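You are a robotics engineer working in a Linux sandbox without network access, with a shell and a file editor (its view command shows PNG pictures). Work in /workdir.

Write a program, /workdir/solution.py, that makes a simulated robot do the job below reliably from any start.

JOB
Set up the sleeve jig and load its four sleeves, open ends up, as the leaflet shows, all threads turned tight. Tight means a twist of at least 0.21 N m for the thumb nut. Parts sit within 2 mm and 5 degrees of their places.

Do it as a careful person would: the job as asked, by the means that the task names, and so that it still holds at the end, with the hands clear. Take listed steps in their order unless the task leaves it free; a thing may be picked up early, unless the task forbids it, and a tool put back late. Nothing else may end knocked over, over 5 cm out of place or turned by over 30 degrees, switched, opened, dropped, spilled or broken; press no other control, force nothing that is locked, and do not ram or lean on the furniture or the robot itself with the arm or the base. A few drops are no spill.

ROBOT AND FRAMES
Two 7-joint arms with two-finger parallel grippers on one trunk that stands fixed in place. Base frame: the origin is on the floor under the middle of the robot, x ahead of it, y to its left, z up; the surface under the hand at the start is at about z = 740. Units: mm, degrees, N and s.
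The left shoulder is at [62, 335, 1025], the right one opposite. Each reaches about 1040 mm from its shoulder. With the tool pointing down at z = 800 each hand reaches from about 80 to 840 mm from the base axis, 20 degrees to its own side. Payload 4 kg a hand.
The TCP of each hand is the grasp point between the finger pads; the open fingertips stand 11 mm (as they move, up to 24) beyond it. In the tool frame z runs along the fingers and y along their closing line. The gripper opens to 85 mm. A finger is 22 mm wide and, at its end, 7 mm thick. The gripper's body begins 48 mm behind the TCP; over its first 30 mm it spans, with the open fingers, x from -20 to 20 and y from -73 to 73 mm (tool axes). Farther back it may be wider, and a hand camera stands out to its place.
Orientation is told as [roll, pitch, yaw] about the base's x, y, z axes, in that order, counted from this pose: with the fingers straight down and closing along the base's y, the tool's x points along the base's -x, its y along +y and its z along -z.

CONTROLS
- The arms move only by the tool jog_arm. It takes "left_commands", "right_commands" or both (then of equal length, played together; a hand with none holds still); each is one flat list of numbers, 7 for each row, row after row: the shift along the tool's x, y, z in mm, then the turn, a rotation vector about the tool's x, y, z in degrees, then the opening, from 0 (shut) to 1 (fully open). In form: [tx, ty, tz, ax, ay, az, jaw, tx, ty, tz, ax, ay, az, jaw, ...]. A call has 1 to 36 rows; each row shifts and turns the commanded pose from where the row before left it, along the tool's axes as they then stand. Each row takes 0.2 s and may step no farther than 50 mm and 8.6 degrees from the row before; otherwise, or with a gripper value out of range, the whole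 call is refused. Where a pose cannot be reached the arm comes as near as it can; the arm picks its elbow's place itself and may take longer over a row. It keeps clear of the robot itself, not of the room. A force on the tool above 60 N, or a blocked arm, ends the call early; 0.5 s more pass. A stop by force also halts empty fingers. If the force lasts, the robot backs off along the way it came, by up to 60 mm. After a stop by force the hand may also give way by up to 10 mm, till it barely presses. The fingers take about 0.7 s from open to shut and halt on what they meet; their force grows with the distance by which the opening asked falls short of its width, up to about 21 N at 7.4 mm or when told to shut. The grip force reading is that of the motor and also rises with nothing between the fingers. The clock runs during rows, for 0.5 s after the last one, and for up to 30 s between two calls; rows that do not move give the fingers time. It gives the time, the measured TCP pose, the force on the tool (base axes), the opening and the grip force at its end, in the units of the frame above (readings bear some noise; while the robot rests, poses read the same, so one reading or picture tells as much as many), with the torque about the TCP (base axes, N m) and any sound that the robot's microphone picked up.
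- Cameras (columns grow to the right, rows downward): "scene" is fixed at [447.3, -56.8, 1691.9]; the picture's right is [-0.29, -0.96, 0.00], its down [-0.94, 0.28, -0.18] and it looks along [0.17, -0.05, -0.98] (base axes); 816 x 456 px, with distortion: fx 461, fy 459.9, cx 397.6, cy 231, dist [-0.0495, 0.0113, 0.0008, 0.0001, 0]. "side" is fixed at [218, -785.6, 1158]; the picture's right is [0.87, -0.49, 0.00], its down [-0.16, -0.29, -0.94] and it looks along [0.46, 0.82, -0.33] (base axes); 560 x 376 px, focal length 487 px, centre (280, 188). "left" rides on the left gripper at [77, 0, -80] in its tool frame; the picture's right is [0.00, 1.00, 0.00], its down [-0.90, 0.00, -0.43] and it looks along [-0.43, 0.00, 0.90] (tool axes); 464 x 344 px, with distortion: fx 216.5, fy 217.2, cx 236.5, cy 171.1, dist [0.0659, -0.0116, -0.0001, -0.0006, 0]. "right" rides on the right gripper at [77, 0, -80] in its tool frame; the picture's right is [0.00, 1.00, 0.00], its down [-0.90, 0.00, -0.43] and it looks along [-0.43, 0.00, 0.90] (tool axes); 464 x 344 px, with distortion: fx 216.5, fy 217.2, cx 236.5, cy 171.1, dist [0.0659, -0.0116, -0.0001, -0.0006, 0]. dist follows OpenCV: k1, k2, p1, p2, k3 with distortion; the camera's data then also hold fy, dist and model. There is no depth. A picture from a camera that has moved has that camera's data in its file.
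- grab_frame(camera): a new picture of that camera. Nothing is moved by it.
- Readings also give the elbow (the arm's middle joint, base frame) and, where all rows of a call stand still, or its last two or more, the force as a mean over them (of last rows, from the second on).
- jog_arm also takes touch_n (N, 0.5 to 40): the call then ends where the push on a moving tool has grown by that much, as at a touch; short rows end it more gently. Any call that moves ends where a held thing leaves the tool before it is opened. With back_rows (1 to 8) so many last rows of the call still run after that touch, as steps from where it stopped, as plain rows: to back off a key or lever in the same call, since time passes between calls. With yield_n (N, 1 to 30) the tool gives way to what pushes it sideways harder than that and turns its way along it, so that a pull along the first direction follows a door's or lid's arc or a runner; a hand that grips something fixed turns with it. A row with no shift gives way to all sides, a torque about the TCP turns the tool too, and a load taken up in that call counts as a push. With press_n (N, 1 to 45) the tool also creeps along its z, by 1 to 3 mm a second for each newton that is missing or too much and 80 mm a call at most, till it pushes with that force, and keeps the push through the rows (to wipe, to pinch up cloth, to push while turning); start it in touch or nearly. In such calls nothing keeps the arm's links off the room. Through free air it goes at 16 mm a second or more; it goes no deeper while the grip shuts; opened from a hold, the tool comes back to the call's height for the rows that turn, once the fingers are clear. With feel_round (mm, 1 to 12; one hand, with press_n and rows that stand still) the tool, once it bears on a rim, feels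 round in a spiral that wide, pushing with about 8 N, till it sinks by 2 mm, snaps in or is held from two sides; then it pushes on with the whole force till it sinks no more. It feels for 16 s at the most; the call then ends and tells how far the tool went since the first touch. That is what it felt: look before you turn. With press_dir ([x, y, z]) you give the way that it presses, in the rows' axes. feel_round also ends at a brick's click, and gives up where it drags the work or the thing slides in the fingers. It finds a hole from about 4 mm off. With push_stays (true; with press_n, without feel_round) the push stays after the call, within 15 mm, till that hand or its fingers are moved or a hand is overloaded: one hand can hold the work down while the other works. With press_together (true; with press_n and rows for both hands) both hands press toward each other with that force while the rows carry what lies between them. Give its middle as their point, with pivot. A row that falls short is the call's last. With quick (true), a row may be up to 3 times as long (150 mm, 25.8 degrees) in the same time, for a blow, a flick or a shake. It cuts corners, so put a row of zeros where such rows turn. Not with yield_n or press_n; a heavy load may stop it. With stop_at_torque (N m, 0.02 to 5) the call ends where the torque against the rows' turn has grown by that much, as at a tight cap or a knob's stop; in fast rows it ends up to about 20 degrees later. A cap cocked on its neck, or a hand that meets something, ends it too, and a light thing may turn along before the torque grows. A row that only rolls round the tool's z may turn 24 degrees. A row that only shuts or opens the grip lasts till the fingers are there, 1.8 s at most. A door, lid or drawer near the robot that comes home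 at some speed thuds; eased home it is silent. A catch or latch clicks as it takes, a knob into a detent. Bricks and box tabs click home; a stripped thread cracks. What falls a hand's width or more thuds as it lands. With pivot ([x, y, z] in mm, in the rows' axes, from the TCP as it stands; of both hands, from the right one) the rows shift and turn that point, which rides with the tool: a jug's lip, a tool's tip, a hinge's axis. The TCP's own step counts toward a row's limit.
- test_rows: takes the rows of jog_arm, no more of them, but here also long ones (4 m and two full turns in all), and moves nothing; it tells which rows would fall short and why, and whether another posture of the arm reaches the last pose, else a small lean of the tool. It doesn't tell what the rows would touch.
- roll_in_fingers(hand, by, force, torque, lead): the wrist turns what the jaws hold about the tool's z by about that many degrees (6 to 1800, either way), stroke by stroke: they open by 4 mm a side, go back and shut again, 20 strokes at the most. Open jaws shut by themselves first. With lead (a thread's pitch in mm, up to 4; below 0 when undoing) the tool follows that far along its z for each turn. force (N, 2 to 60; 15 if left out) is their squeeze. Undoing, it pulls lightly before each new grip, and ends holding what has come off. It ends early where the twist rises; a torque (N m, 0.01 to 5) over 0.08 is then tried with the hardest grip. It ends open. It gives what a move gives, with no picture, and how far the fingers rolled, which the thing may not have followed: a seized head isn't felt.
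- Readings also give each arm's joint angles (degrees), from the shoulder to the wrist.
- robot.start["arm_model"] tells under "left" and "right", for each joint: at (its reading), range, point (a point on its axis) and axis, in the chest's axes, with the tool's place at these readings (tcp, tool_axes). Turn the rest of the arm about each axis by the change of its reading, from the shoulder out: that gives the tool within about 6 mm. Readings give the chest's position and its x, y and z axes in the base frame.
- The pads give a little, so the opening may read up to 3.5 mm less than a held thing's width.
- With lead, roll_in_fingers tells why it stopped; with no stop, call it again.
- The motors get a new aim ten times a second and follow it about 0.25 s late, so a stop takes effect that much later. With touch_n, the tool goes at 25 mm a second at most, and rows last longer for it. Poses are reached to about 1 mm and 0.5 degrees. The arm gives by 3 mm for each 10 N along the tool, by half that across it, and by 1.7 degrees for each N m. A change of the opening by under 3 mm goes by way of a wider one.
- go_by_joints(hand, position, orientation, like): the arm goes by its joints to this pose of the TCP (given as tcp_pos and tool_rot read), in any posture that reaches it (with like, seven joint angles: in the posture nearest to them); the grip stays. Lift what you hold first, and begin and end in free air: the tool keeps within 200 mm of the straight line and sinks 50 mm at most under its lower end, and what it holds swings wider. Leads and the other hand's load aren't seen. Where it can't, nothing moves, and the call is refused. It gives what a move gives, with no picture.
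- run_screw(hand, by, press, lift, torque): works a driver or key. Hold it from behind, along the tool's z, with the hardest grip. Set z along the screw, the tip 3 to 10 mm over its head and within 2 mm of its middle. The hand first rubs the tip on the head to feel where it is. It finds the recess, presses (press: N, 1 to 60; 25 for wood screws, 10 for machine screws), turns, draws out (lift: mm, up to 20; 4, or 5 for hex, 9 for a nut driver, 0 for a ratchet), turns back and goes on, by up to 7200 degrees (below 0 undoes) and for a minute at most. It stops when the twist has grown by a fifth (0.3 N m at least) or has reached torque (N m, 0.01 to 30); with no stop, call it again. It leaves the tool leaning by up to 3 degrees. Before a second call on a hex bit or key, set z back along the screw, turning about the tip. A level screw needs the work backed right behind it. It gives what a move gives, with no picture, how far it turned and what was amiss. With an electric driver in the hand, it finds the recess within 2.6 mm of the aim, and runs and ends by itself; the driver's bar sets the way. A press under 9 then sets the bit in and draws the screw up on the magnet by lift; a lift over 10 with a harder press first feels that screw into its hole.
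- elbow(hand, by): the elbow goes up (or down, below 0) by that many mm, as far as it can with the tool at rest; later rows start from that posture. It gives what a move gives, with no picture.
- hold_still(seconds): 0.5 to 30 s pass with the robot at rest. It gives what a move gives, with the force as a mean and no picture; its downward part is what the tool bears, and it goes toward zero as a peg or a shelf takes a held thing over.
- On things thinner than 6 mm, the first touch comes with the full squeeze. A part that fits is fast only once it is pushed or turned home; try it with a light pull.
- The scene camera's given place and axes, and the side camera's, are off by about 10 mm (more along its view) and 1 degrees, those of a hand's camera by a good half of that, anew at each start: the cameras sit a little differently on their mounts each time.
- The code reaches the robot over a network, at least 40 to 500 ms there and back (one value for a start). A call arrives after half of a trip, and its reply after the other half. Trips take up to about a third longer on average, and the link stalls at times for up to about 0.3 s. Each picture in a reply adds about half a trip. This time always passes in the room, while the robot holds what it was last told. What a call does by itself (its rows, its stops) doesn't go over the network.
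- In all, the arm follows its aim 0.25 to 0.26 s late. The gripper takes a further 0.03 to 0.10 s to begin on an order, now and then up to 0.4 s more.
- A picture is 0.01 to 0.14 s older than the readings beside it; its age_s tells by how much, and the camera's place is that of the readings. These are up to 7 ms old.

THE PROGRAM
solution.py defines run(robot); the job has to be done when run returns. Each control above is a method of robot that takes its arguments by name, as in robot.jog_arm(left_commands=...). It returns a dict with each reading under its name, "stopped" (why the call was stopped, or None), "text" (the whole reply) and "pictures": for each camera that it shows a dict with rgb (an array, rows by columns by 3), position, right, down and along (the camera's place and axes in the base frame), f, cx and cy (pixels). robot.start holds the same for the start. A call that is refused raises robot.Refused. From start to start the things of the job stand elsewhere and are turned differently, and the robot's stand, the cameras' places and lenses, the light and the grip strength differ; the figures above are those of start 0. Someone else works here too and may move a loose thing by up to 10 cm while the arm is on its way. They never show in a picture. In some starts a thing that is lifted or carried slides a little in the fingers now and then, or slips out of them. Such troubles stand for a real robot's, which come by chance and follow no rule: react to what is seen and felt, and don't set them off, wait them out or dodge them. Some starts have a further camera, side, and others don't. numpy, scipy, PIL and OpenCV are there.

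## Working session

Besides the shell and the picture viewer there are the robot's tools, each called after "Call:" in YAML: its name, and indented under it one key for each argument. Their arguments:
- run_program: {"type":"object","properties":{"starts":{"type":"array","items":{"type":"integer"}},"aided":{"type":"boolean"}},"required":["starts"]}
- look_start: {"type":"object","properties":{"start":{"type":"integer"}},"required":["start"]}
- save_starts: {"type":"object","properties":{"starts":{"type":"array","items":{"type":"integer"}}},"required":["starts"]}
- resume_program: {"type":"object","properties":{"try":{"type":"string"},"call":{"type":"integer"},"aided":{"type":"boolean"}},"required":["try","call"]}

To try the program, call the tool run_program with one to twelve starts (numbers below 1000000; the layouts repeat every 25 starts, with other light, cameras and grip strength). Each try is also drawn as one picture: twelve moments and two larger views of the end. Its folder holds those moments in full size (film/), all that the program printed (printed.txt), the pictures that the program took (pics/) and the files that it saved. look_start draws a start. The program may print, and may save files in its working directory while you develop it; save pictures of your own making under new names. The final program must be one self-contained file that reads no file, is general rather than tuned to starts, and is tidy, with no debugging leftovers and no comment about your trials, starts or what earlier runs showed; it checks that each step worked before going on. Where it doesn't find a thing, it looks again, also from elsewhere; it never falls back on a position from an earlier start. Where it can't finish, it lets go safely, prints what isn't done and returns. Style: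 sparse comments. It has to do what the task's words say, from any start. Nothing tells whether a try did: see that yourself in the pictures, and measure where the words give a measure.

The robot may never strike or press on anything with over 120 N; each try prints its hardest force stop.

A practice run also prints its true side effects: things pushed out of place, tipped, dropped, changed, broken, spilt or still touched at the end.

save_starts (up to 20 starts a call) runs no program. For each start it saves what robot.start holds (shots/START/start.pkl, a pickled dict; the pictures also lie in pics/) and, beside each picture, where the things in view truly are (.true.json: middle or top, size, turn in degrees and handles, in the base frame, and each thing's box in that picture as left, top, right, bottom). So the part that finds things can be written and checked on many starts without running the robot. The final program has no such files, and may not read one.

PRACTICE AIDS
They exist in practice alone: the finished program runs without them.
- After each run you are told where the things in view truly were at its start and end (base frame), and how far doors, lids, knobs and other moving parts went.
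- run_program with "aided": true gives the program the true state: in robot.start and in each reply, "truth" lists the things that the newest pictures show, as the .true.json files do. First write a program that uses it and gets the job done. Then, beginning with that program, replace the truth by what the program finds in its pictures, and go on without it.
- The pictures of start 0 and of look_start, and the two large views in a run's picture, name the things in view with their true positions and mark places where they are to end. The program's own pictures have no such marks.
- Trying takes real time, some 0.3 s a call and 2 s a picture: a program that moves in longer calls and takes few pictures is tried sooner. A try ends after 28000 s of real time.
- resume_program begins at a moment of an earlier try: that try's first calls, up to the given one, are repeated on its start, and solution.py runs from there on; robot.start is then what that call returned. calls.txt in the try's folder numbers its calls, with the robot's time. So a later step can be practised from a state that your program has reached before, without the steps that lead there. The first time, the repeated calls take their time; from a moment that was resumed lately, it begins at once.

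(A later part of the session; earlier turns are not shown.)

Call:
run_program:
  starts: [2100,2101,2103,2104,2105,2106,2107,2108,2109,2110,2111,2112]
  aided: true

```text
start 2100: the program ran to its end; ended at 711 s after 238 calls; force stops 0; side effects: none; picture: runs/025_start2100/film.png
truly, at the start (base frame, mm): blue nest middle [694.0, -110.0, 753.0], turned -33.0 degrees; aluminium sleeve middle [593.0, -415.0, 778.0], turned 90.0 degrees; red nest middle [731.0, 43.0, 753.0], turned -24.0 degrees; copper sleeve middle [593.0, -375.0, 778.0], turned 90.0 degrees; blue nest middle [783.0, -158.0, 753.0], turned 166.0 degrees; aluminium sleeve middle [637.0, -375.0, 778.0], turned 90.0 degrees; red nest middle [583.0, 19.0, 753.0], turned 153.0 degrees; copper sleeve middle [637.0, -415.0, 778.0], turned 90.0 degrees; guide bridge middle [740.0, -170.0, 759.0], turned -90.0 degrees; thumb nut middle [600.0, 114.0, 748.0], turned 58.0 degrees; thumb nut middle [413.0, -124.0, 748.0], turned 79.0 degrees
truly, at the end (base frame, mm): blue nest middle [605.0, -96.0, 786.0], turned -29.0 degrees; aluminium sleeve middle [606.0, -199.0, 813.0], turned 105.0 degrees; red nest middle [605.0, -244.0, 786.0], turned -53.0 degrees; copper sleeve middle [606.0, -140.0, 813.0], turned 120.0 degrees; blue nest middle [605.0, -200.0, 786.0], turned 165.0 degrees; aluminium sleeve middle [605.0, -96.0, 813.0], turned 120.0 degrees; red nest middle [605.0, -140.0, 786.0], turned 138.0 degrees; copper sleeve middle [605.0, -244.0, 813.0], turned 105.0 degrees; guide bridge middle [605.0, -170.0, 814.0], turned -90.0 degrees; thumb nut middle [605.0, -42.0, 827.0], turned -72.0 degrees; thumb nut middle [605.0, -298.0, 827.0], turned -105.0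 degrees; gripper body middle [598.0, -565.0, 769.0], turned -90.0 degrees; gripper body middle [598.0, -645.0, 769.0], turned -90.0 degrees; centring bush middle [545.0, -710.0, 749.0], turned 90.0 degrees
blue nest 74 mm left of the middle: the fingers met something beside the blue nest
The jig is set up and loaded.
real time 940 cpu 24

start 2101: the program ran to its end; ended at 721 s after 268 calls; force stops 0; side effects: none; picture: runs/025_start2101/film.png
truly, at the start (base frame, mm): blue nest middle [423.0, -256.0, 753.0], turned -1.0 degrees; aluminium sleeve middle [543.0, -465.0, 778.0], turned 90.0 degrees; red nest middle [754.0, 76.0, 753.0], turned 18.0 degrees; copper sleeve middle [543.0, -425.0, 778.0], turned 90.0 degrees; blue nest middle [449.0, 6.0, 753.0], turned -12.0 degrees; aluminium sleeve middle [587.0, -425.0, 778.0], turned 90.0 degrees; red nest middle [677.0, 15.0, 753.0], turned 83.0 degrees; copper sleeve middle [587.0, -465.0, 778.0], turned 90.0 degrees; guide bridge middle [677.0, -237.0, 759.0], turned -90.0 degrees; thumb nut middle [502.0, 179.0, 748.0], turned -150.0 degrees; thumb nut middle [441.0, -185.0, 748.0], turned -30.0 degrees; gripper body middle [548.0, -615.0, 769.0], turned -90.0 degrees; leaflet middle [869.0, -265.0, 873.0], turned -90.0 degrees; gripper body middle [548.0, -695.0, 769.0], turned -90.0 degrees
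truly, at the end (base frame, mm): blue nest middle [555.0, -250.0, 786.0], turned -2.0 degrees; aluminium sleeve middle [556.0, -250.0, 813.0], turned 120.0 degrees; red nest middle [555.0, -294.0, 786.0], turned -27.0 degrees; copper sleeve middle [555.0, -190.0, 813.0], turned 120.0 degrees; blue nest middle [555.0, -146.0, 786.0], turned -30.0 degrees; aluminium sleeve middle [555.0, -146.0, 813.0], turned 120.0 degrees; red nest middle [555.0, -190.0, 786.0], turned 68.0 degrees; copper sleeve middle [555.0, -294.0, 813.0], turned 106.0 degrees; guide bridge middle [555.0, -219.0, 814.0], turned -90.0 degrees; thumb nut middle [555.0, -92.0, 827.0], turned 89.0 degrees; thumb nut middle [555.0, -348.0, 827.0], turned 145.0 degrees; gripper body middle [548.0, -615.0, 769.0], turned -90.0 degrees; gripper body middle [548.0, -695.0, 769.0], turned -90.0 degrees; centring bush middle [495.0, -760.0, 749.0], turned 90.0 degrees
The jig is set up and loaded.
real time 902 cpu 24

start 2103: the program ran to its end; ended at 794 s after 283 calls; force stops 0; side effects: none; picture: runs/025_start2103/film.png
truly, at the start (base frame, mm): blue nest middle [661.0, 79.0, 753.0], turned -100.0 degrees; aluminium sleeve middle [643.0, -415.0, 778.0], turned 90.0 degrees; red nest middle [841.0, 2.0, 753.0], turned 49.0 degrees; copper sleeve middle [643.0, -375.0, 778.0], turned 90.0 degrees; blue nest middle [721.0, 40.0, 753.0], turned 33.0 degrees; aluminium sleeve middle [687.0, -375.0, 778.0], turned 90.0 degrees; red nest middle [668.0, 31.0, 753.0], turned -135.0 degrees; copper sleeve middle [687.0, -415.0, 778.0], turned 90.0 degrees; guide bridge middle [789.0, -154.0, 759.0], turned -92.0 degrees; thumb nut middle [611.0, 42.0, 748.0], turned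 104.0 degrees; thumb nut middle [519.0, -202.0, 748.0], turned 98.0 degrees
truly, at the end (base frame, mm): blue nest middle [655.0, -96.0, 786.0], turned -116.0 degrees; aluminium sleeve middle [655.0, -199.0, 813.0], turned 105.0 degrees; red nest middle [655.0, -244.0, 786.0], turned 54.0 degrees; copper sleeve middle [656.0, -140.0, 813.0], turned 105.0 degrees; blue nest middle [655.0, -199.0, 786.0], turned -84.0 degrees; aluminium sleeve middle [655.0, -96.0, 813.0], turned 140.0 degrees; red nest middle [655.0, -140.0, 786.0], turned -151.0 degrees; copper sleeve middle [655.0, -243.0, 813.0], turned 105.0 degrees; guide bridge middle [655.0, -170.0, 814.0], turned -90.0 degrees; thumb nut middle [655.0, -42.0, 827.0], turned -19.0 degrees; thumb nut middle [655.0, -298.0, 827.0], turned 79.0 degrees; gripper body middle [648.0, -565.0, 769.0], turned -90.0 degrees
blue nest 30 mm right of the middle: the blue nest slipped out of the fingers
The jig is set up and loaded.
real time 958 cpu 27

start 2104: the program ran to its end; ended at 812 s after 258 calls; force stops 0; side effects: none; picture: runs/025_start2104/film.png
truly, at the start (base frame, mm): blue nest middle [787.0, -147.0, 753.0], turned -136.0 degrees; aluminium sleeve middle [593.0, -465.0, 778.0], turned 90.0 degrees; red nest middle [724.0, 8.0, 753.0], turned -164.0 degrees; copper sleeve middle [593.0, -425.0, 778.0], turned 90.0 degrees; blue nest middle [746.0, 119.0, 753.0], turned 82.0 degrees; aluminium sleeve middle [637.0, -425.0, 778.0], turned 90.0 degrees; red nest middle [606.0, -18.0, 753.0], turned 52.0 degrees; copper sleeve middle [637.0, -465.0, 778.0], turned 90.0 degrees; guide bridge middle [740.0, -220.0, 759.0], turned -90.0 degrees; thumb nut middle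 [486.0, -55.0, 748.0], turned 8.0 degrees; thumb nut middle [468.0, -137.0, 748.0], turned 107.0 degrees; gripper body middle [598.0, -615.0, 769.0], turned -90.0 degrees
truly, at the end (base frame, mm): blue nest middle [605.0, -250.0, 786.0], turned -137.0 degrees; aluminium sleeve middle [605.0, -250.0, 813.0], turned 105.0 degrees; red nest middle [605.0, -189.0, 786.0], turned 166.0 degrees; copper sleeve middle [605.0, -189.0, 813.0], turned 120.0 degrees; blue nest middle [605.0, -146.0, 786.0], turned 19.0 degrees; aluminium sleeve middle [606.0, -146.0, 813.0], turned 120.0 degrees; red nest middle [605.0, -294.0, 786.0], turned 8.0 degrees; copper sleeve middle [606.0, -294.0, 813.0], turned 105.0 degrees; guide bridge middle [605.0, -220.0, 814.0], turned -90.0 degrees; thumb nut middle [605.0, -92.0, 827.0], turned -101.0 degrees; thumb nut middle [605.0, -348.0, 827.0], turned -77.0 degrees; gripper body middle [598.0, -615.0, 769.0], turned -90.0 degrees
The jig is set up and loaded.
real time 992 cpu 24

start 2105: the program ran to its end; ended at 750 s after 241 calls; force stops 0; side effects: none; picture: runs/025_start2105/film.png
truly, at the start (base frame, mm): blue nest middle [522.0, -7.0, 753.0], turned 126.0 degrees; aluminium sleeve middle [593.0, -465.0, 778.0], turned 90.0 degrees; red nest middle [473.0, -88.0, 753.0], turned 47.0 degrees; copper sleeve middle [593.0, -425.0, 778.0], turned 90.0 degrees; blue nest middle [741.0, -39.0, 753.0], turned -60.0 degrees; aluminium sleeve middle [637.0, -425.0, 778.0], turned 90.0 degrees; red nest middle [503.0, -160.0, 753.0], turned -32.0 degrees; copper sleeve middle [637.0, -465.0, 778.0], turned 90.0 degrees; guide bridge middle [740.0, -220.0, 759.0], turned -90.0 degrees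; thumb nut middle [672.0, 129.0, 748.0], turned -106.0 degrees; thumb nut middle [573.0, -3.0, 748.0], turned -68.0 degrees; gripper body middle [598.0, -615.0, 769.0], turned -90.0 degrees; gripper body middle [598.0, -695.0, 769.0], turned -90.0 degrees
truly, at the end (base frame, mm): blue nest middle [605.0, -145.0, 786.0], turned 110.0 degrees; aluminium sleeve middle [605.0, -250.0, 813.0], turned 120.0 degrees; red nest middle [605.0, -190.0, 786.0], turned 32.0 degrees; copper sleeve middle [605.0, -190.0, 813.0], turned 120.0 degrees; blue nest middle [605.0, -250.0, 786.0], turned -76.0 degrees; aluminium sleeve middle [605.0, -146.0, 813.0], turned 119.0 degrees; red nest middle [605.0, -294.0, 786.0], turned -78.0 degrees; copper sleeve middle [605.0, -294.0, 813.0], turned 105.0 degrees; guide bridge middle [605.0, -220.0, 814.0], turned -90.0 degrees; thumb nut middle [605.0, -92.0, 827.0], turned -157.0 degrees; thumb nut middle [605.0, -348.0, 827.0], turned 137.0 degrees; gripper body middle [598.0, -615.0, 769.0], turned -90.0 degrees
The jig is set up and loaded.
real time 939 cpu 23

start 2106: the program ran to its end; ended at 755 s after 244 calls; force stops 0; side effects: none; picture: runs/025_start2106/film.png
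truly, at the start (base frame, mm): blue nest middle [743.0, -83.0, 753.0], turned 142.0 degrees; aluminium sleeve middle [643.0, -315.0, 778.0], turned 90.0 degrees; red nest middle [758.0, 116.0, 753.0], turned 32.0 degrees; copper sleeve middle [643.0, -275.0, 778.0], turned 90.0 degrees; blue nest middle [469.0, -92.0, 753.0], turned -169.0 degrees; aluminium sleeve middle [687.0, -275.0, 778.0], turned 90.0 degrees; red nest middle [524.0, 126.0, 753.0], turned -148.0 degrees; copper sleeve middle [687.0, -315.0, 778.0], turned 90.0 degrees; guide bridge middle [790.0, -70.0, 759.0], turned -90.0 degrees; thumb nut middle [451.0, 83.0, 748.0], turned -100.0 degrees; thumb nut middle [518.0, 182.0, 748.0], turned -119.0 degrees; gripper body middle [648.0, -465.0, 769.0], turned -90.0 degrees
truly, at the end (base frame, mm): blue nest middle [655.0, -100.0, 786.0], turned 143.0 degrees; aluminium sleeve middle [655.0, -99.0, 813.0], turned 105.0 degrees; red nest middle [655.0, -144.0, 786.0], turned 32.0 degrees; copper sleeve middle [655.0, -40.0, 813.0], turned 105.0 degrees; blue nest middle [655.0, 5.0, 786.0], turned -167.0 degrees; aluminium sleeve middle [655.0, 5.0, 813.0], turned 15.0 degrees; red nest middle [655.0, -40.0, 786.0], turned -163.0 degrees; copper sleeve middle [656.0, -143.0, 813.0], turned 105.0 degrees; guide bridge middle [655.0, -69.0, 814.0], turned -90.0 degrees; thumb nut middle [655.0, -198.0, 827.0], turned 103.0 degrees; thumb nut middle [655.0, 58.0, 827.0], turned -172.0 degrees; centring bush middle [595.0, -610.0, 749.0], turned 90.0 degrees; gripper body middle [648.0, -465.0, 769.0], turned -90.0 degrees; gripper body middle [648.0, -545.0, 769.0], turned -90.0 degrees; centring bush middle [650.0, -610.0, 749.0], turned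 90.0 degrees
The jig is set up and loaded.
real time 960 cpu 24

start 2107: the program ran to its end; ended at 798 s after 276 calls; force stops 0; side effects: none; picture: runs/025_start2107/film.png
truly, at the start (base frame, mm): blue nest middle [642.0, -172.0, 753.0], turned 52.0 degrees; aluminium sleeve middle [543.0, -415.0, 778.0], turned 90.0 degrees; red nest middle [474.0, -117.0, 753.0], turned 113.0 degrees; copper sleeve middle [543.0, -375.0, 778.0], turned 90.0 degrees; blue nest middle [487.0, 92.0, 753.0], turned -44.0 degrees; aluminium sleeve middle [587.0, -375.0, 778.0], turned 90.0 degrees; red nest middle [351.0, -26.0, 753.0], turned -60.0 degrees; copper sleeve middle [587.0, -415.0, 778.0], turned 90.0 degrees; guide bridge middle [705.0, -151.0, 759.0], turned -90.0 degrees; thumb nut middle [721.0, 70.0, 748.0], turned -27.0 degrees; thumb nut middle [544.0, 179.0, 748.0], turned -125.0 degrees; gripper body middle [548.0, -565.0, 769.0], turned -90.0 degrees
truly, at the end (base frame, mm): blue nest middle [555.0, -200.0, 786.0], turned 49.0 degrees; aluminium sleeve middle [556.0, -200.0, 813.0], turned 120.0 degrees; red nest middle [555.0, -244.0, 786.0], turned 113.0 degrees; copper sleeve middle [556.0, -140.0, 813.0], turned 120.0 degrees; blue nest middle [555.0, -96.0, 786.0], turned -59.0 degrees; aluminium sleeve middle [555.0, -96.0, 813.0], turned 120.0 degrees; red nest middle [555.0, -140.0, 786.0], turned -82.0 degrees; copper sleeve middle [556.0, -244.0, 813.0], turned 105.0 degrees; guide bridge middle [555.0, -169.0, 814.0], turned -90.0 degrees; thumb nut middle [555.0, -298.0, 827.0], turned 166.0 degrees; thumb nut middle [555.0, -42.0, 827.0], turned 111.0 degrees; gripper body middle [548.0, -565.0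, 769.0], turned -90.0 degrees; gripper body middle [548.0, -645.0, 769.0], turned -90.0 degrees
red nest 30 mm left of the middle: the fingers missed the red nest
The jig is set up and loaded.
real time 1008 cpu 25

start 2108: the program ran to its end; ended at 787 s after 292 calls; force stops 0; side effects: none; picture: runs/025_start2108/film.png
truly, at the start (base frame, mm): blue nest middle [664.0, 63.0, 753.0], turned 175.0 degrees; aluminium sleeve middle [643.0, -415.0, 778.0], turned 90.0 degrees; red nest middle [577.0, 171.0, 753.0], turned -76.0 degrees; copper sleeve middle [643.0, -375.0, 778.0], turned 90.0 degrees; blue nest middle [518.0, -72.0, 753.0], turned 46.0 degrees; aluminium sleeve middle [687.0, -375.0, 778.0], turned 90.0 degrees; red nest middle [453.0, -5.0, 753.0], turned 70.0 degrees; copper sleeve middle [687.0, -415.0, 778.0], turned 90.0 degrees; guide bridge middle [753.0, -84.0, 754.0], turned -84.0 degrees; thumb nut middle [835.0, -196.0, 748.0], turned -103.0 degrees; thumb nut middle [522.0, 211.0, 748.0], turned -117.0 degrees
truly, at the end (base frame, mm): blue nest middle [655.0, -95.0, 786.0], turned 159.0 degrees; aluminium sleeve middle [654.0, -200.0, 813.0], turned 105.0 degrees; red nest middle [655.0, -140.0, 786.0], turned -105.0 degrees; copper sleeve middle [656.0, -139.0, 813.0], turned 105.0 degrees; blue nest middle [655.0, -200.0, 786.0], turned 30.0 degrees; aluminium sleeve middle [655.0, -95.0, 813.0], turned 120.0 degrees; red nest middle [655.0, -244.0, 786.0], turned 39.0 degrees; copper sleeve middle [655.0, -244.0, 813.0], turned 105.0 degrees; guide bridge middle [655.0, -169.0, 814.0], turned 90.0 degrees; thumb nut middle [655.0, -298.0, 827.0], turned -141.0 degrees; thumb nut middle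 [655.0, -42.0, 827.0], turned 125.0 degrees; gripper body middle [648.0, -565.0, 769.0], turned -90.0 degrees
The jig is set up and loaded.
real time 998 cpu 30

start 2109: the program ran to its end; ended at 781 s after 298 calls; force stops 0; side effects: none; picture: runs/025_start2109/film.png
truly, at the start (base frame, mm): blue nest middle [614.0, 179.0, 753.0], turned -80.0 degrees; aluminium sleeve middle [593.0, -365.0, 778.0], turned 90.0 degrees; red nest middle [681.0, -18.0, 753.0], turned -83.0 degrees; copper sleeve middle [593.0, -325.0, 778.0], turned 90.0 degrees; blue nest middle [505.0, -6.0, 753.0], turned 86.0 degrees; aluminium sleeve middle [637.0, -325.0, 778.0], turned 90.0 degrees; red nest middle [674.0, 68.0, 753.0], turned -61.0 degrees; copper sleeve middle [637.0, -365.0, 778.0], turned 90.0 degrees; guide bridge middle [740.0, -101.0, 759.0], turned -86.0 degrees; thumb nut middle [697.0, 170.0, 748.0], turned -37.0 degrees; thumb nut middle [537.0, 254.0, 748.0], turned 105.0 degrees
truly, at the end (base frame, mm): blue nest middle [605.0, -46.0, 786.0], turned -97.0 degrees; aluminium sleeve middle [605.0, -150.0, 813.0], turned 105.0 degrees; red nest middle [605.0, -194.0, 786.0], turned -81.0 degrees; copper sleeve middle [606.0, -89.0, 813.0], turned 120.0 degrees; blue nest middle [605.0, -150.0, 786.0], turned 26.0 degrees; aluminium sleeve middle [606.0, -46.0, 813.0], turned 120.0 degrees; red nest middle [605.0, -89.0, 786.0], turned -76.0 degrees; copper sleeve middle [605.0, -194.0, 813.0], turned 105.0 degrees; guide bridge middle [605.0, -119.0, 814.0], turned -90.0 degrees; thumb nut middle [605.0, -248.0, 827.0], turned 133.0 degrees; thumb nut middle [605.0, 8.0, 827.0], turned 25.0 degrees; gripper body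 middle [598.0, -515.0, 769.0], turned -90.0 degrees; centring bush middle [545.0, -660.0, 749.0], turned 90.0 degrees; gripper body middle [598.0, -595.0, 769.0], turned -90.0 degrees; centring bush middle [600.0, -660.0, 749.0], turned 90.0 degrees
guide bridge: the guide bridge slipped out of the fingers
The jig is set up and loaded.
real time 1044 cpu 28

start 2110: the program ran to its end; ended at 727 s after 257 calls; force stops 0; side effects: none; picture: runs/025_start2110/film.png
truly, at the start (base frame, mm): blue nest middle [342.0, -98.0, 753.0], turned -51.0 degrees; aluminium sleeve middle [543.0, -415.0, 778.0], turned 90.0 degrees; red nest middle [679.0, 158.0, 753.0], turned -69.0 degrees; copper sleeve middle [543.0, -375.0, 778.0], turned 90.0 degrees; blue nest middle [730.0, 153.0, 753.0], turned -123.0 degrees; aluminium sleeve middle [587.0, -375.0, 778.0], turned 90.0 degrees; red nest middle [459.0, -56.0, 753.0], turned 60.0 degrees; copper sleeve middle [587.0, -415.0, 778.0], turned 90.0 degrees; guide bridge middle [696.0, -244.0, 758.0], turned -84.0 degrees; thumb nut middle [635.0, 84.0, 748.0], turned 146.0 degrees; thumb nut middle [444.0, -188.0, 748.0], turned 155.0 degrees
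truly, at the end (base frame, mm): blue nest middle [555.0, -199.0, 786.0], turned -94.0 degrees; aluminium sleeve middle [555.0, -199.0, 813.0], turned 120.0 degrees; red nest middle [555.0, -140.0, 786.0], turned -82.0 degrees; copper sleeve middle [555.0, -140.0, 813.0], turned 120.0 degrees; blue nest middle [555.0, -96.0, 786.0], turned -153.0 degrees; aluminium sleeve middle [554.0, -95.0, 813.0], turned 120.0 degrees; red nest middle [555.0, -244.0, 786.0], turned 30.0 degrees; copper sleeve middle [556.0, -244.0, 813.0], turned 105.0 degrees; guide bridge middle [556.0, -170.0, 814.0], turned -90.0 degrees; thumb nut middle [555.0, -42.0, 827.0], turned 37.0 degrees; thumb nut middle [555.0, -298.0, 827.0], turned -16.0 degrees; gripper body middle [548.0, -565.0, 769.0], turned -90.0 degrees; gripper body middle [548.0, -645.0, 769.0], turned -90.0 degrees; centring bush middle [495.0, -710.0, 749.0], turned 90.0 degrees; centring bush middle [550.0, -710.0, 749.0], turned 90.0 degrees
The jig is set up and loaded.
real time 943 cpu 30

start 2111: the program ran to its end; ended at 756 s after 270 calls; force stops 0; side effects: none; picture: runs/025_start2111/film.png
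truly, at the start (base frame, mm): blue nest middle [488.0, 111.0, 753.0], turned -124.0 degrees; aluminium sleeve middle [593.0, -265.0, 778.0], turned 90.0 degrees; red nest middle [596.0, 159.0, 753.0], turned 6.0 degrees; copper sleeve middle [593.0, -225.0, 778.0], turned 90.0 degrees; blue nest middle [692.0, 258.0, 753.0], turned -134.0 degrees; aluminium sleeve middle [637.0, -225.0, 778.0], turned 90.0 degrees; red nest middle [688.0, -7.0, 753.0], turned -23.0 degrees; copper sleeve middle [637.0, -265.0, 778.0], turned 90.0 degrees; guide bridge middle [762.0, -106.0, 758.0], turned -93.0 degrees; thumb nut middle [358.0, 172.0, 748.0], turned -77.0 degrees; thumb nut middle [643.0, 213.0, 748.0], turned -179.0 degrees
truly, at the end (base frame, mm): blue nest middle [605.0, -50.0, 786.0], turned -138.0 degrees; aluminium sleeve middle [604.0, -50.0, 813.0], turned 105.0 degrees; red nest middle [605.0, 10.0, 786.0], turned -14.0 degrees; copper sleeve middle [606.0, 10.0, 813.0], turned 105.0 degrees; blue nest middle [605.0, 54.0, 786.0], turned -147.0 degrees; aluminium sleeve middle [605.0, 54.0, 813.0], turned 120.0 degrees; red nest middle [605.0, -94.0, 786.0], turned -23.0 degrees; copper sleeve middle [604.0, -94.0, 813.0], turned 105.0 degrees; guide bridge middle [605.0, -21.0, 814.0], turned -90.0 degrees; thumb nut middle [605.0, -148.0, 827.0], turned 115.0 degrees; thumb nut middle [605.0, 108.0, 827.0], turned 119.0 degrees; centring bush middle [545.0, -560.0, 749.0], turned 90.0 degrees; gripper body middle [598.0, -415.0, 769.0], turned -90.0 degrees; gripper body middle [598.0, -495.0, 769.0], turned -90.0 degrees; centring bush middle [600.0, -560.0, 749.0], turned 90.0 degrees
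red nest 30 mm left of the middle: the fingers missed the red nest
The jig is set up and loaded.
real time 935 cpu 25

start 2112: the program ran to its end; ended at 741 s after 243 calls; force stops 0; side effects: none; picture: runs/025_start2112/film.png
truly, at the start (base frame, mm): blue nest middle [512.0, -167.0, 753.0], turned -13.0 degrees; aluminium sleeve middle [593.0, -365.0, 778.0], turned 90.0 degrees; red nest middle [720.0, 137.0, 753.0], turned 25.0 degrees; copper sleeve middle [593.0, -325.0, 778.0], turned 90.0 degrees; blue nest middle [701.0, 207.0, 753.0], turned -156.0 degrees; aluminium sleeve middle [637.0, -325.0, 778.0], turned 90.0 degrees; red nest middle [433.0, -107.0, 753.0], turned -121.0 degrees; copper sleeve middle [637.0, -365.0, 778.0], turned 90.0 degrees; guide bridge middle [736.0, -136.0, 759.0], turned -86.0 degrees; thumb nut middle [395.0, -8.0, 748.0], turned -110.0 degrees; thumb nut middle [457.0, 228.0, 748.0], turned 85.0 degrees
truly, at the end (base frame, mm): blue nest middle [605.0, -150.0, 786.0], turned -59.0 degrees; aluminium sleeve middle [606.0, -150.0, 813.0], turned 105.0 degrees; red nest middle [605.0, -90.0, 786.0], turned 12.0 degrees; copper sleeve middle [605.0, -90.0, 813.0], turned 120.0 degrees; blue nest middle [605.0, -46.0, 786.0], turned -170.0 degrees; aluminium sleeve middle [606.0, -46.0, 813.0], turned 143.0 degrees; red nest middle [605.0, -194.0, 786.0], turned -136.0 degrees; copper sleeve middle [605.0, -195.0, 814.0], turned 105.0 degrees; guide bridge middle [605.0, -120.0, 814.0], turned -90.0 degrees; thumb nut middle [605.0, -248.0, 827.0], turned 52.0 degrees; thumb nut middle [605.0, 8.0, 827.0], turned -43.0 degrees; gripper body middle [598.0, -515.0, 769.0], turned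 -90.0 degrees; centring bush middle [545.0, -660.0, 749.0], turned 90.0 degrees; gripper body middle [598.0, -595.0, 769.0], turned -90.0 degrees; centring bush middle [600.0, -660.0, 749.0], turned 90.0 degrees
The jig is set up and loaded.
real time 965 cpu 24
```

```bash
cd /workdir; for s in 2100 2107 2111; do echo "== $s"; grep -n -B5 -A12 -E "fingers (met|missed)" runs/025_start$s/dbg.txt | cut -c1-190; done
```

```text
== 2100
16-[25 57] bridge [ 739.9 -169.7  758.3] [ 0.1 -1.7  0.1] 0.71 truth-est [ 0.1 -0.3  0.7] tilt 0 yaw -90.0
17-[25 57] ----- blue nest 74 mm left of the middle
18-[25 57] cost -12.36
19-[25 57] grip plan right [ 693.5 -110.4  777.2] -15.0 [-0. -0.  0.] (22.0, 40) slant 0.0
20-[27 72] examined blue nest [ 693.8 -110.4  752.8] [-0.  0.  1.] 0.78 0.96 truth-est [0.2 0.4 0.2] tilt 0 yaw -33.0
21:blue nest 74 mm left of the middle: the fingers met something beside the blue nest
22-[31 79] ----- blue nest 74 mm left of the middle
23-[33 82] noticed blue nest [ 689.8 -140.1  752.9] 0.86
24-[33 82] cost -3.96
25-[33 82] grip plan right [ 689.8 -140.1  777.3] -165.0 [-0. -0.  0.] (22.0, 40) slant 0.0
26-[35 86] examined blue nest [ 689.5 -140.3  752.8] [0. 0. 1.] 0.74 0.99 truth-est [0.5 0.3 0.2] tilt 0 yaw -28.0
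27-[43 98] kept 0.67 slid 0.68 [-0.3  0.1 -0. ] [-0.  -0.4 -0. ] 0.27
28-[43 98] held blue nest [-0.2  0.1 -0.1] [-0.  -0.1 -0. ] truth-est [0.9 0.2 0. ] tilt 0 yaw -28.0 jig [-0.1 -0.3  0.1] 0.04 0.64
29-[46 102] gap 9.74 [-0.3  0.8  0.7]
30-[47 105] gap 0.14 [-0.5 -0.9  0.8]
31-[50 108] seated? blue nest 74 mm left of the middle [0.1 0.  0. ] 0.71 0.94 open 1.89 truth-est [0.4 0.8 0.1] tilt 0 yaw -28.0
32-[50 108] ----- red nest 30 mm left of the middle
33-[50 108] cost -53.77
== 2107
24-[43 103] seated? blue nest 74 mm left of the middle [-0.2 -0.1  0.5] 0.83 1.0 open 1.99 truth-est [ 0.1 -0.  -0.3] tilt 0 yaw -59.0
25-[43 103] ----- red nest 30 mm left of the middle
26-[43 103] cost -40.27
27-[43 103] grip plan right [351.6 -26.9 777.2] -45.0 [ 0.  0. -0.] (22.0, 40) slant 0.0
28-[45 107] examined red nest [351.7 -27.1 752.8] [0. 0. 1.] 0.71 0.75 truth-est [-0.7  1.1  0.2] tilt 0 yaw -60.0
29:red nest 30 mm left of the middle: the fingers missed the red nest
30-[52 119] ----- red nest 30 mm left of the middle
31-[54 122] noticed red nest [428.1  -2.9 752.8] 0.62
32-[54 122] cost -47.74
33-[54 122] grip plan right [428.1  -2.9 777.2] -90.0 [-0. -0.  0.] (22.0, 40) slant 0.0
34-[56 125] examined red nest [428.3  -2.9 752.8] [-0.  0.  1.] 0.73 0.74 truth-est [-0.3  0.9  0.2] tilt 0 yaw -69.0
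35-[64 138] kept 0.58 slid 0.58 [-0.1  0.2 -0. ] [0. 0. 0.] 0.0
36-[64 138] held red nest [-0.1  0.2 -0. ] [0.1 0.1 0. ] truth-est [-0.5  1.4  0.3] tilt 1 yaw -84.0 jig [-0.  -0.5  0. ] -0.02 0.72
37-[66 143] gap 0.07 [-0.2  0.1 -0.8]
38-[69 146] seated? red nest 30 mm left of the middle [ 0.2 -0.  -0.4] 0.63 1.0 open 0.63 truth-est [-0.2 -0.1  0.5] tilt 0 yaw -84.0
39-[69 146] ----- blue nest 30 mm right of the middle
40-[69 146] cost 4.3
41-[69 146] grip plan right [ 643.  -172.6  777.2] -165.0 [-0. -0.  0.] (22.0, 40) slant 0.0
== 2111
24-[43 99] seated? blue nest 74 mm left of the middle [ 0.2 -0.2 -0.2] 0.82 1.0 open 2.88 truth-est [-0.1  0.1  0.4] tilt 0 yaw -148.0
25-[43 99] ----- red nest 30 mm left of the middle
26-[43 99] cost -51.41
27-[43 99] grip plan left [595.6 158.8 777.2] 75.0 [-0. -0.  0.] (22.0, 40) slant 0.0
28-[45 102] examined red nest [595.9 158.8 752.7] [-0. -0.  1.] 0.88 0.71 truth-est [0.1 0.2 0.3] tilt 0 yaw 6.0
29:red nest 30 mm left of the middle: the fingers missed the red nest
30-[51 112] ----- red nest 30 mm left of the middle
31-[53 114] noticed red nest [541.9 173.4 752.8] 0.68
32-[53 114] cost -55.95
33-[53 114] grip plan left [541.9 173.4 777.2] 90.0 [-0.  0.  0.] (22.0, 40) slant 0.0
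34-[55 117] examined red nest [541.7 174.  752.7] [ 0. -0.  1.] 0.88 0.74 truth-est [ 0.3 -1.   0.3] tilt 0 yaw 1.0
35-[66 132] kept 0.71 slid 0.71 [-0.1 -0.1  0.1] [-0.  -0.6  0. ] 0.36
36-[66 132] held red nest [ 0.  -0.1  0. ] [ 0.3 -0.1 -0. ] truth-est [-0.3 -0.8  0.5] tilt 1 yaw -14.0 jig [ 0.3  0.3 -0. ] 0.06 0.87
37-[72 139] gap 9.63 [-1.   0.4 -1.8]
38-[73 142] gap -0.17 [-3.5  1.4  6.4]
39-[76 145] seated? red nest 30 mm left of the middle [ 0.3 -0.1  0.4] 0.79 1.0 open 2.67 truth-est [-0.4 -0.  -0.2] tilt 0 yaw -14.0
40-[76 145] ----- blue nest 30 mm right of the middle
41-[76 145] cost -37.36
```

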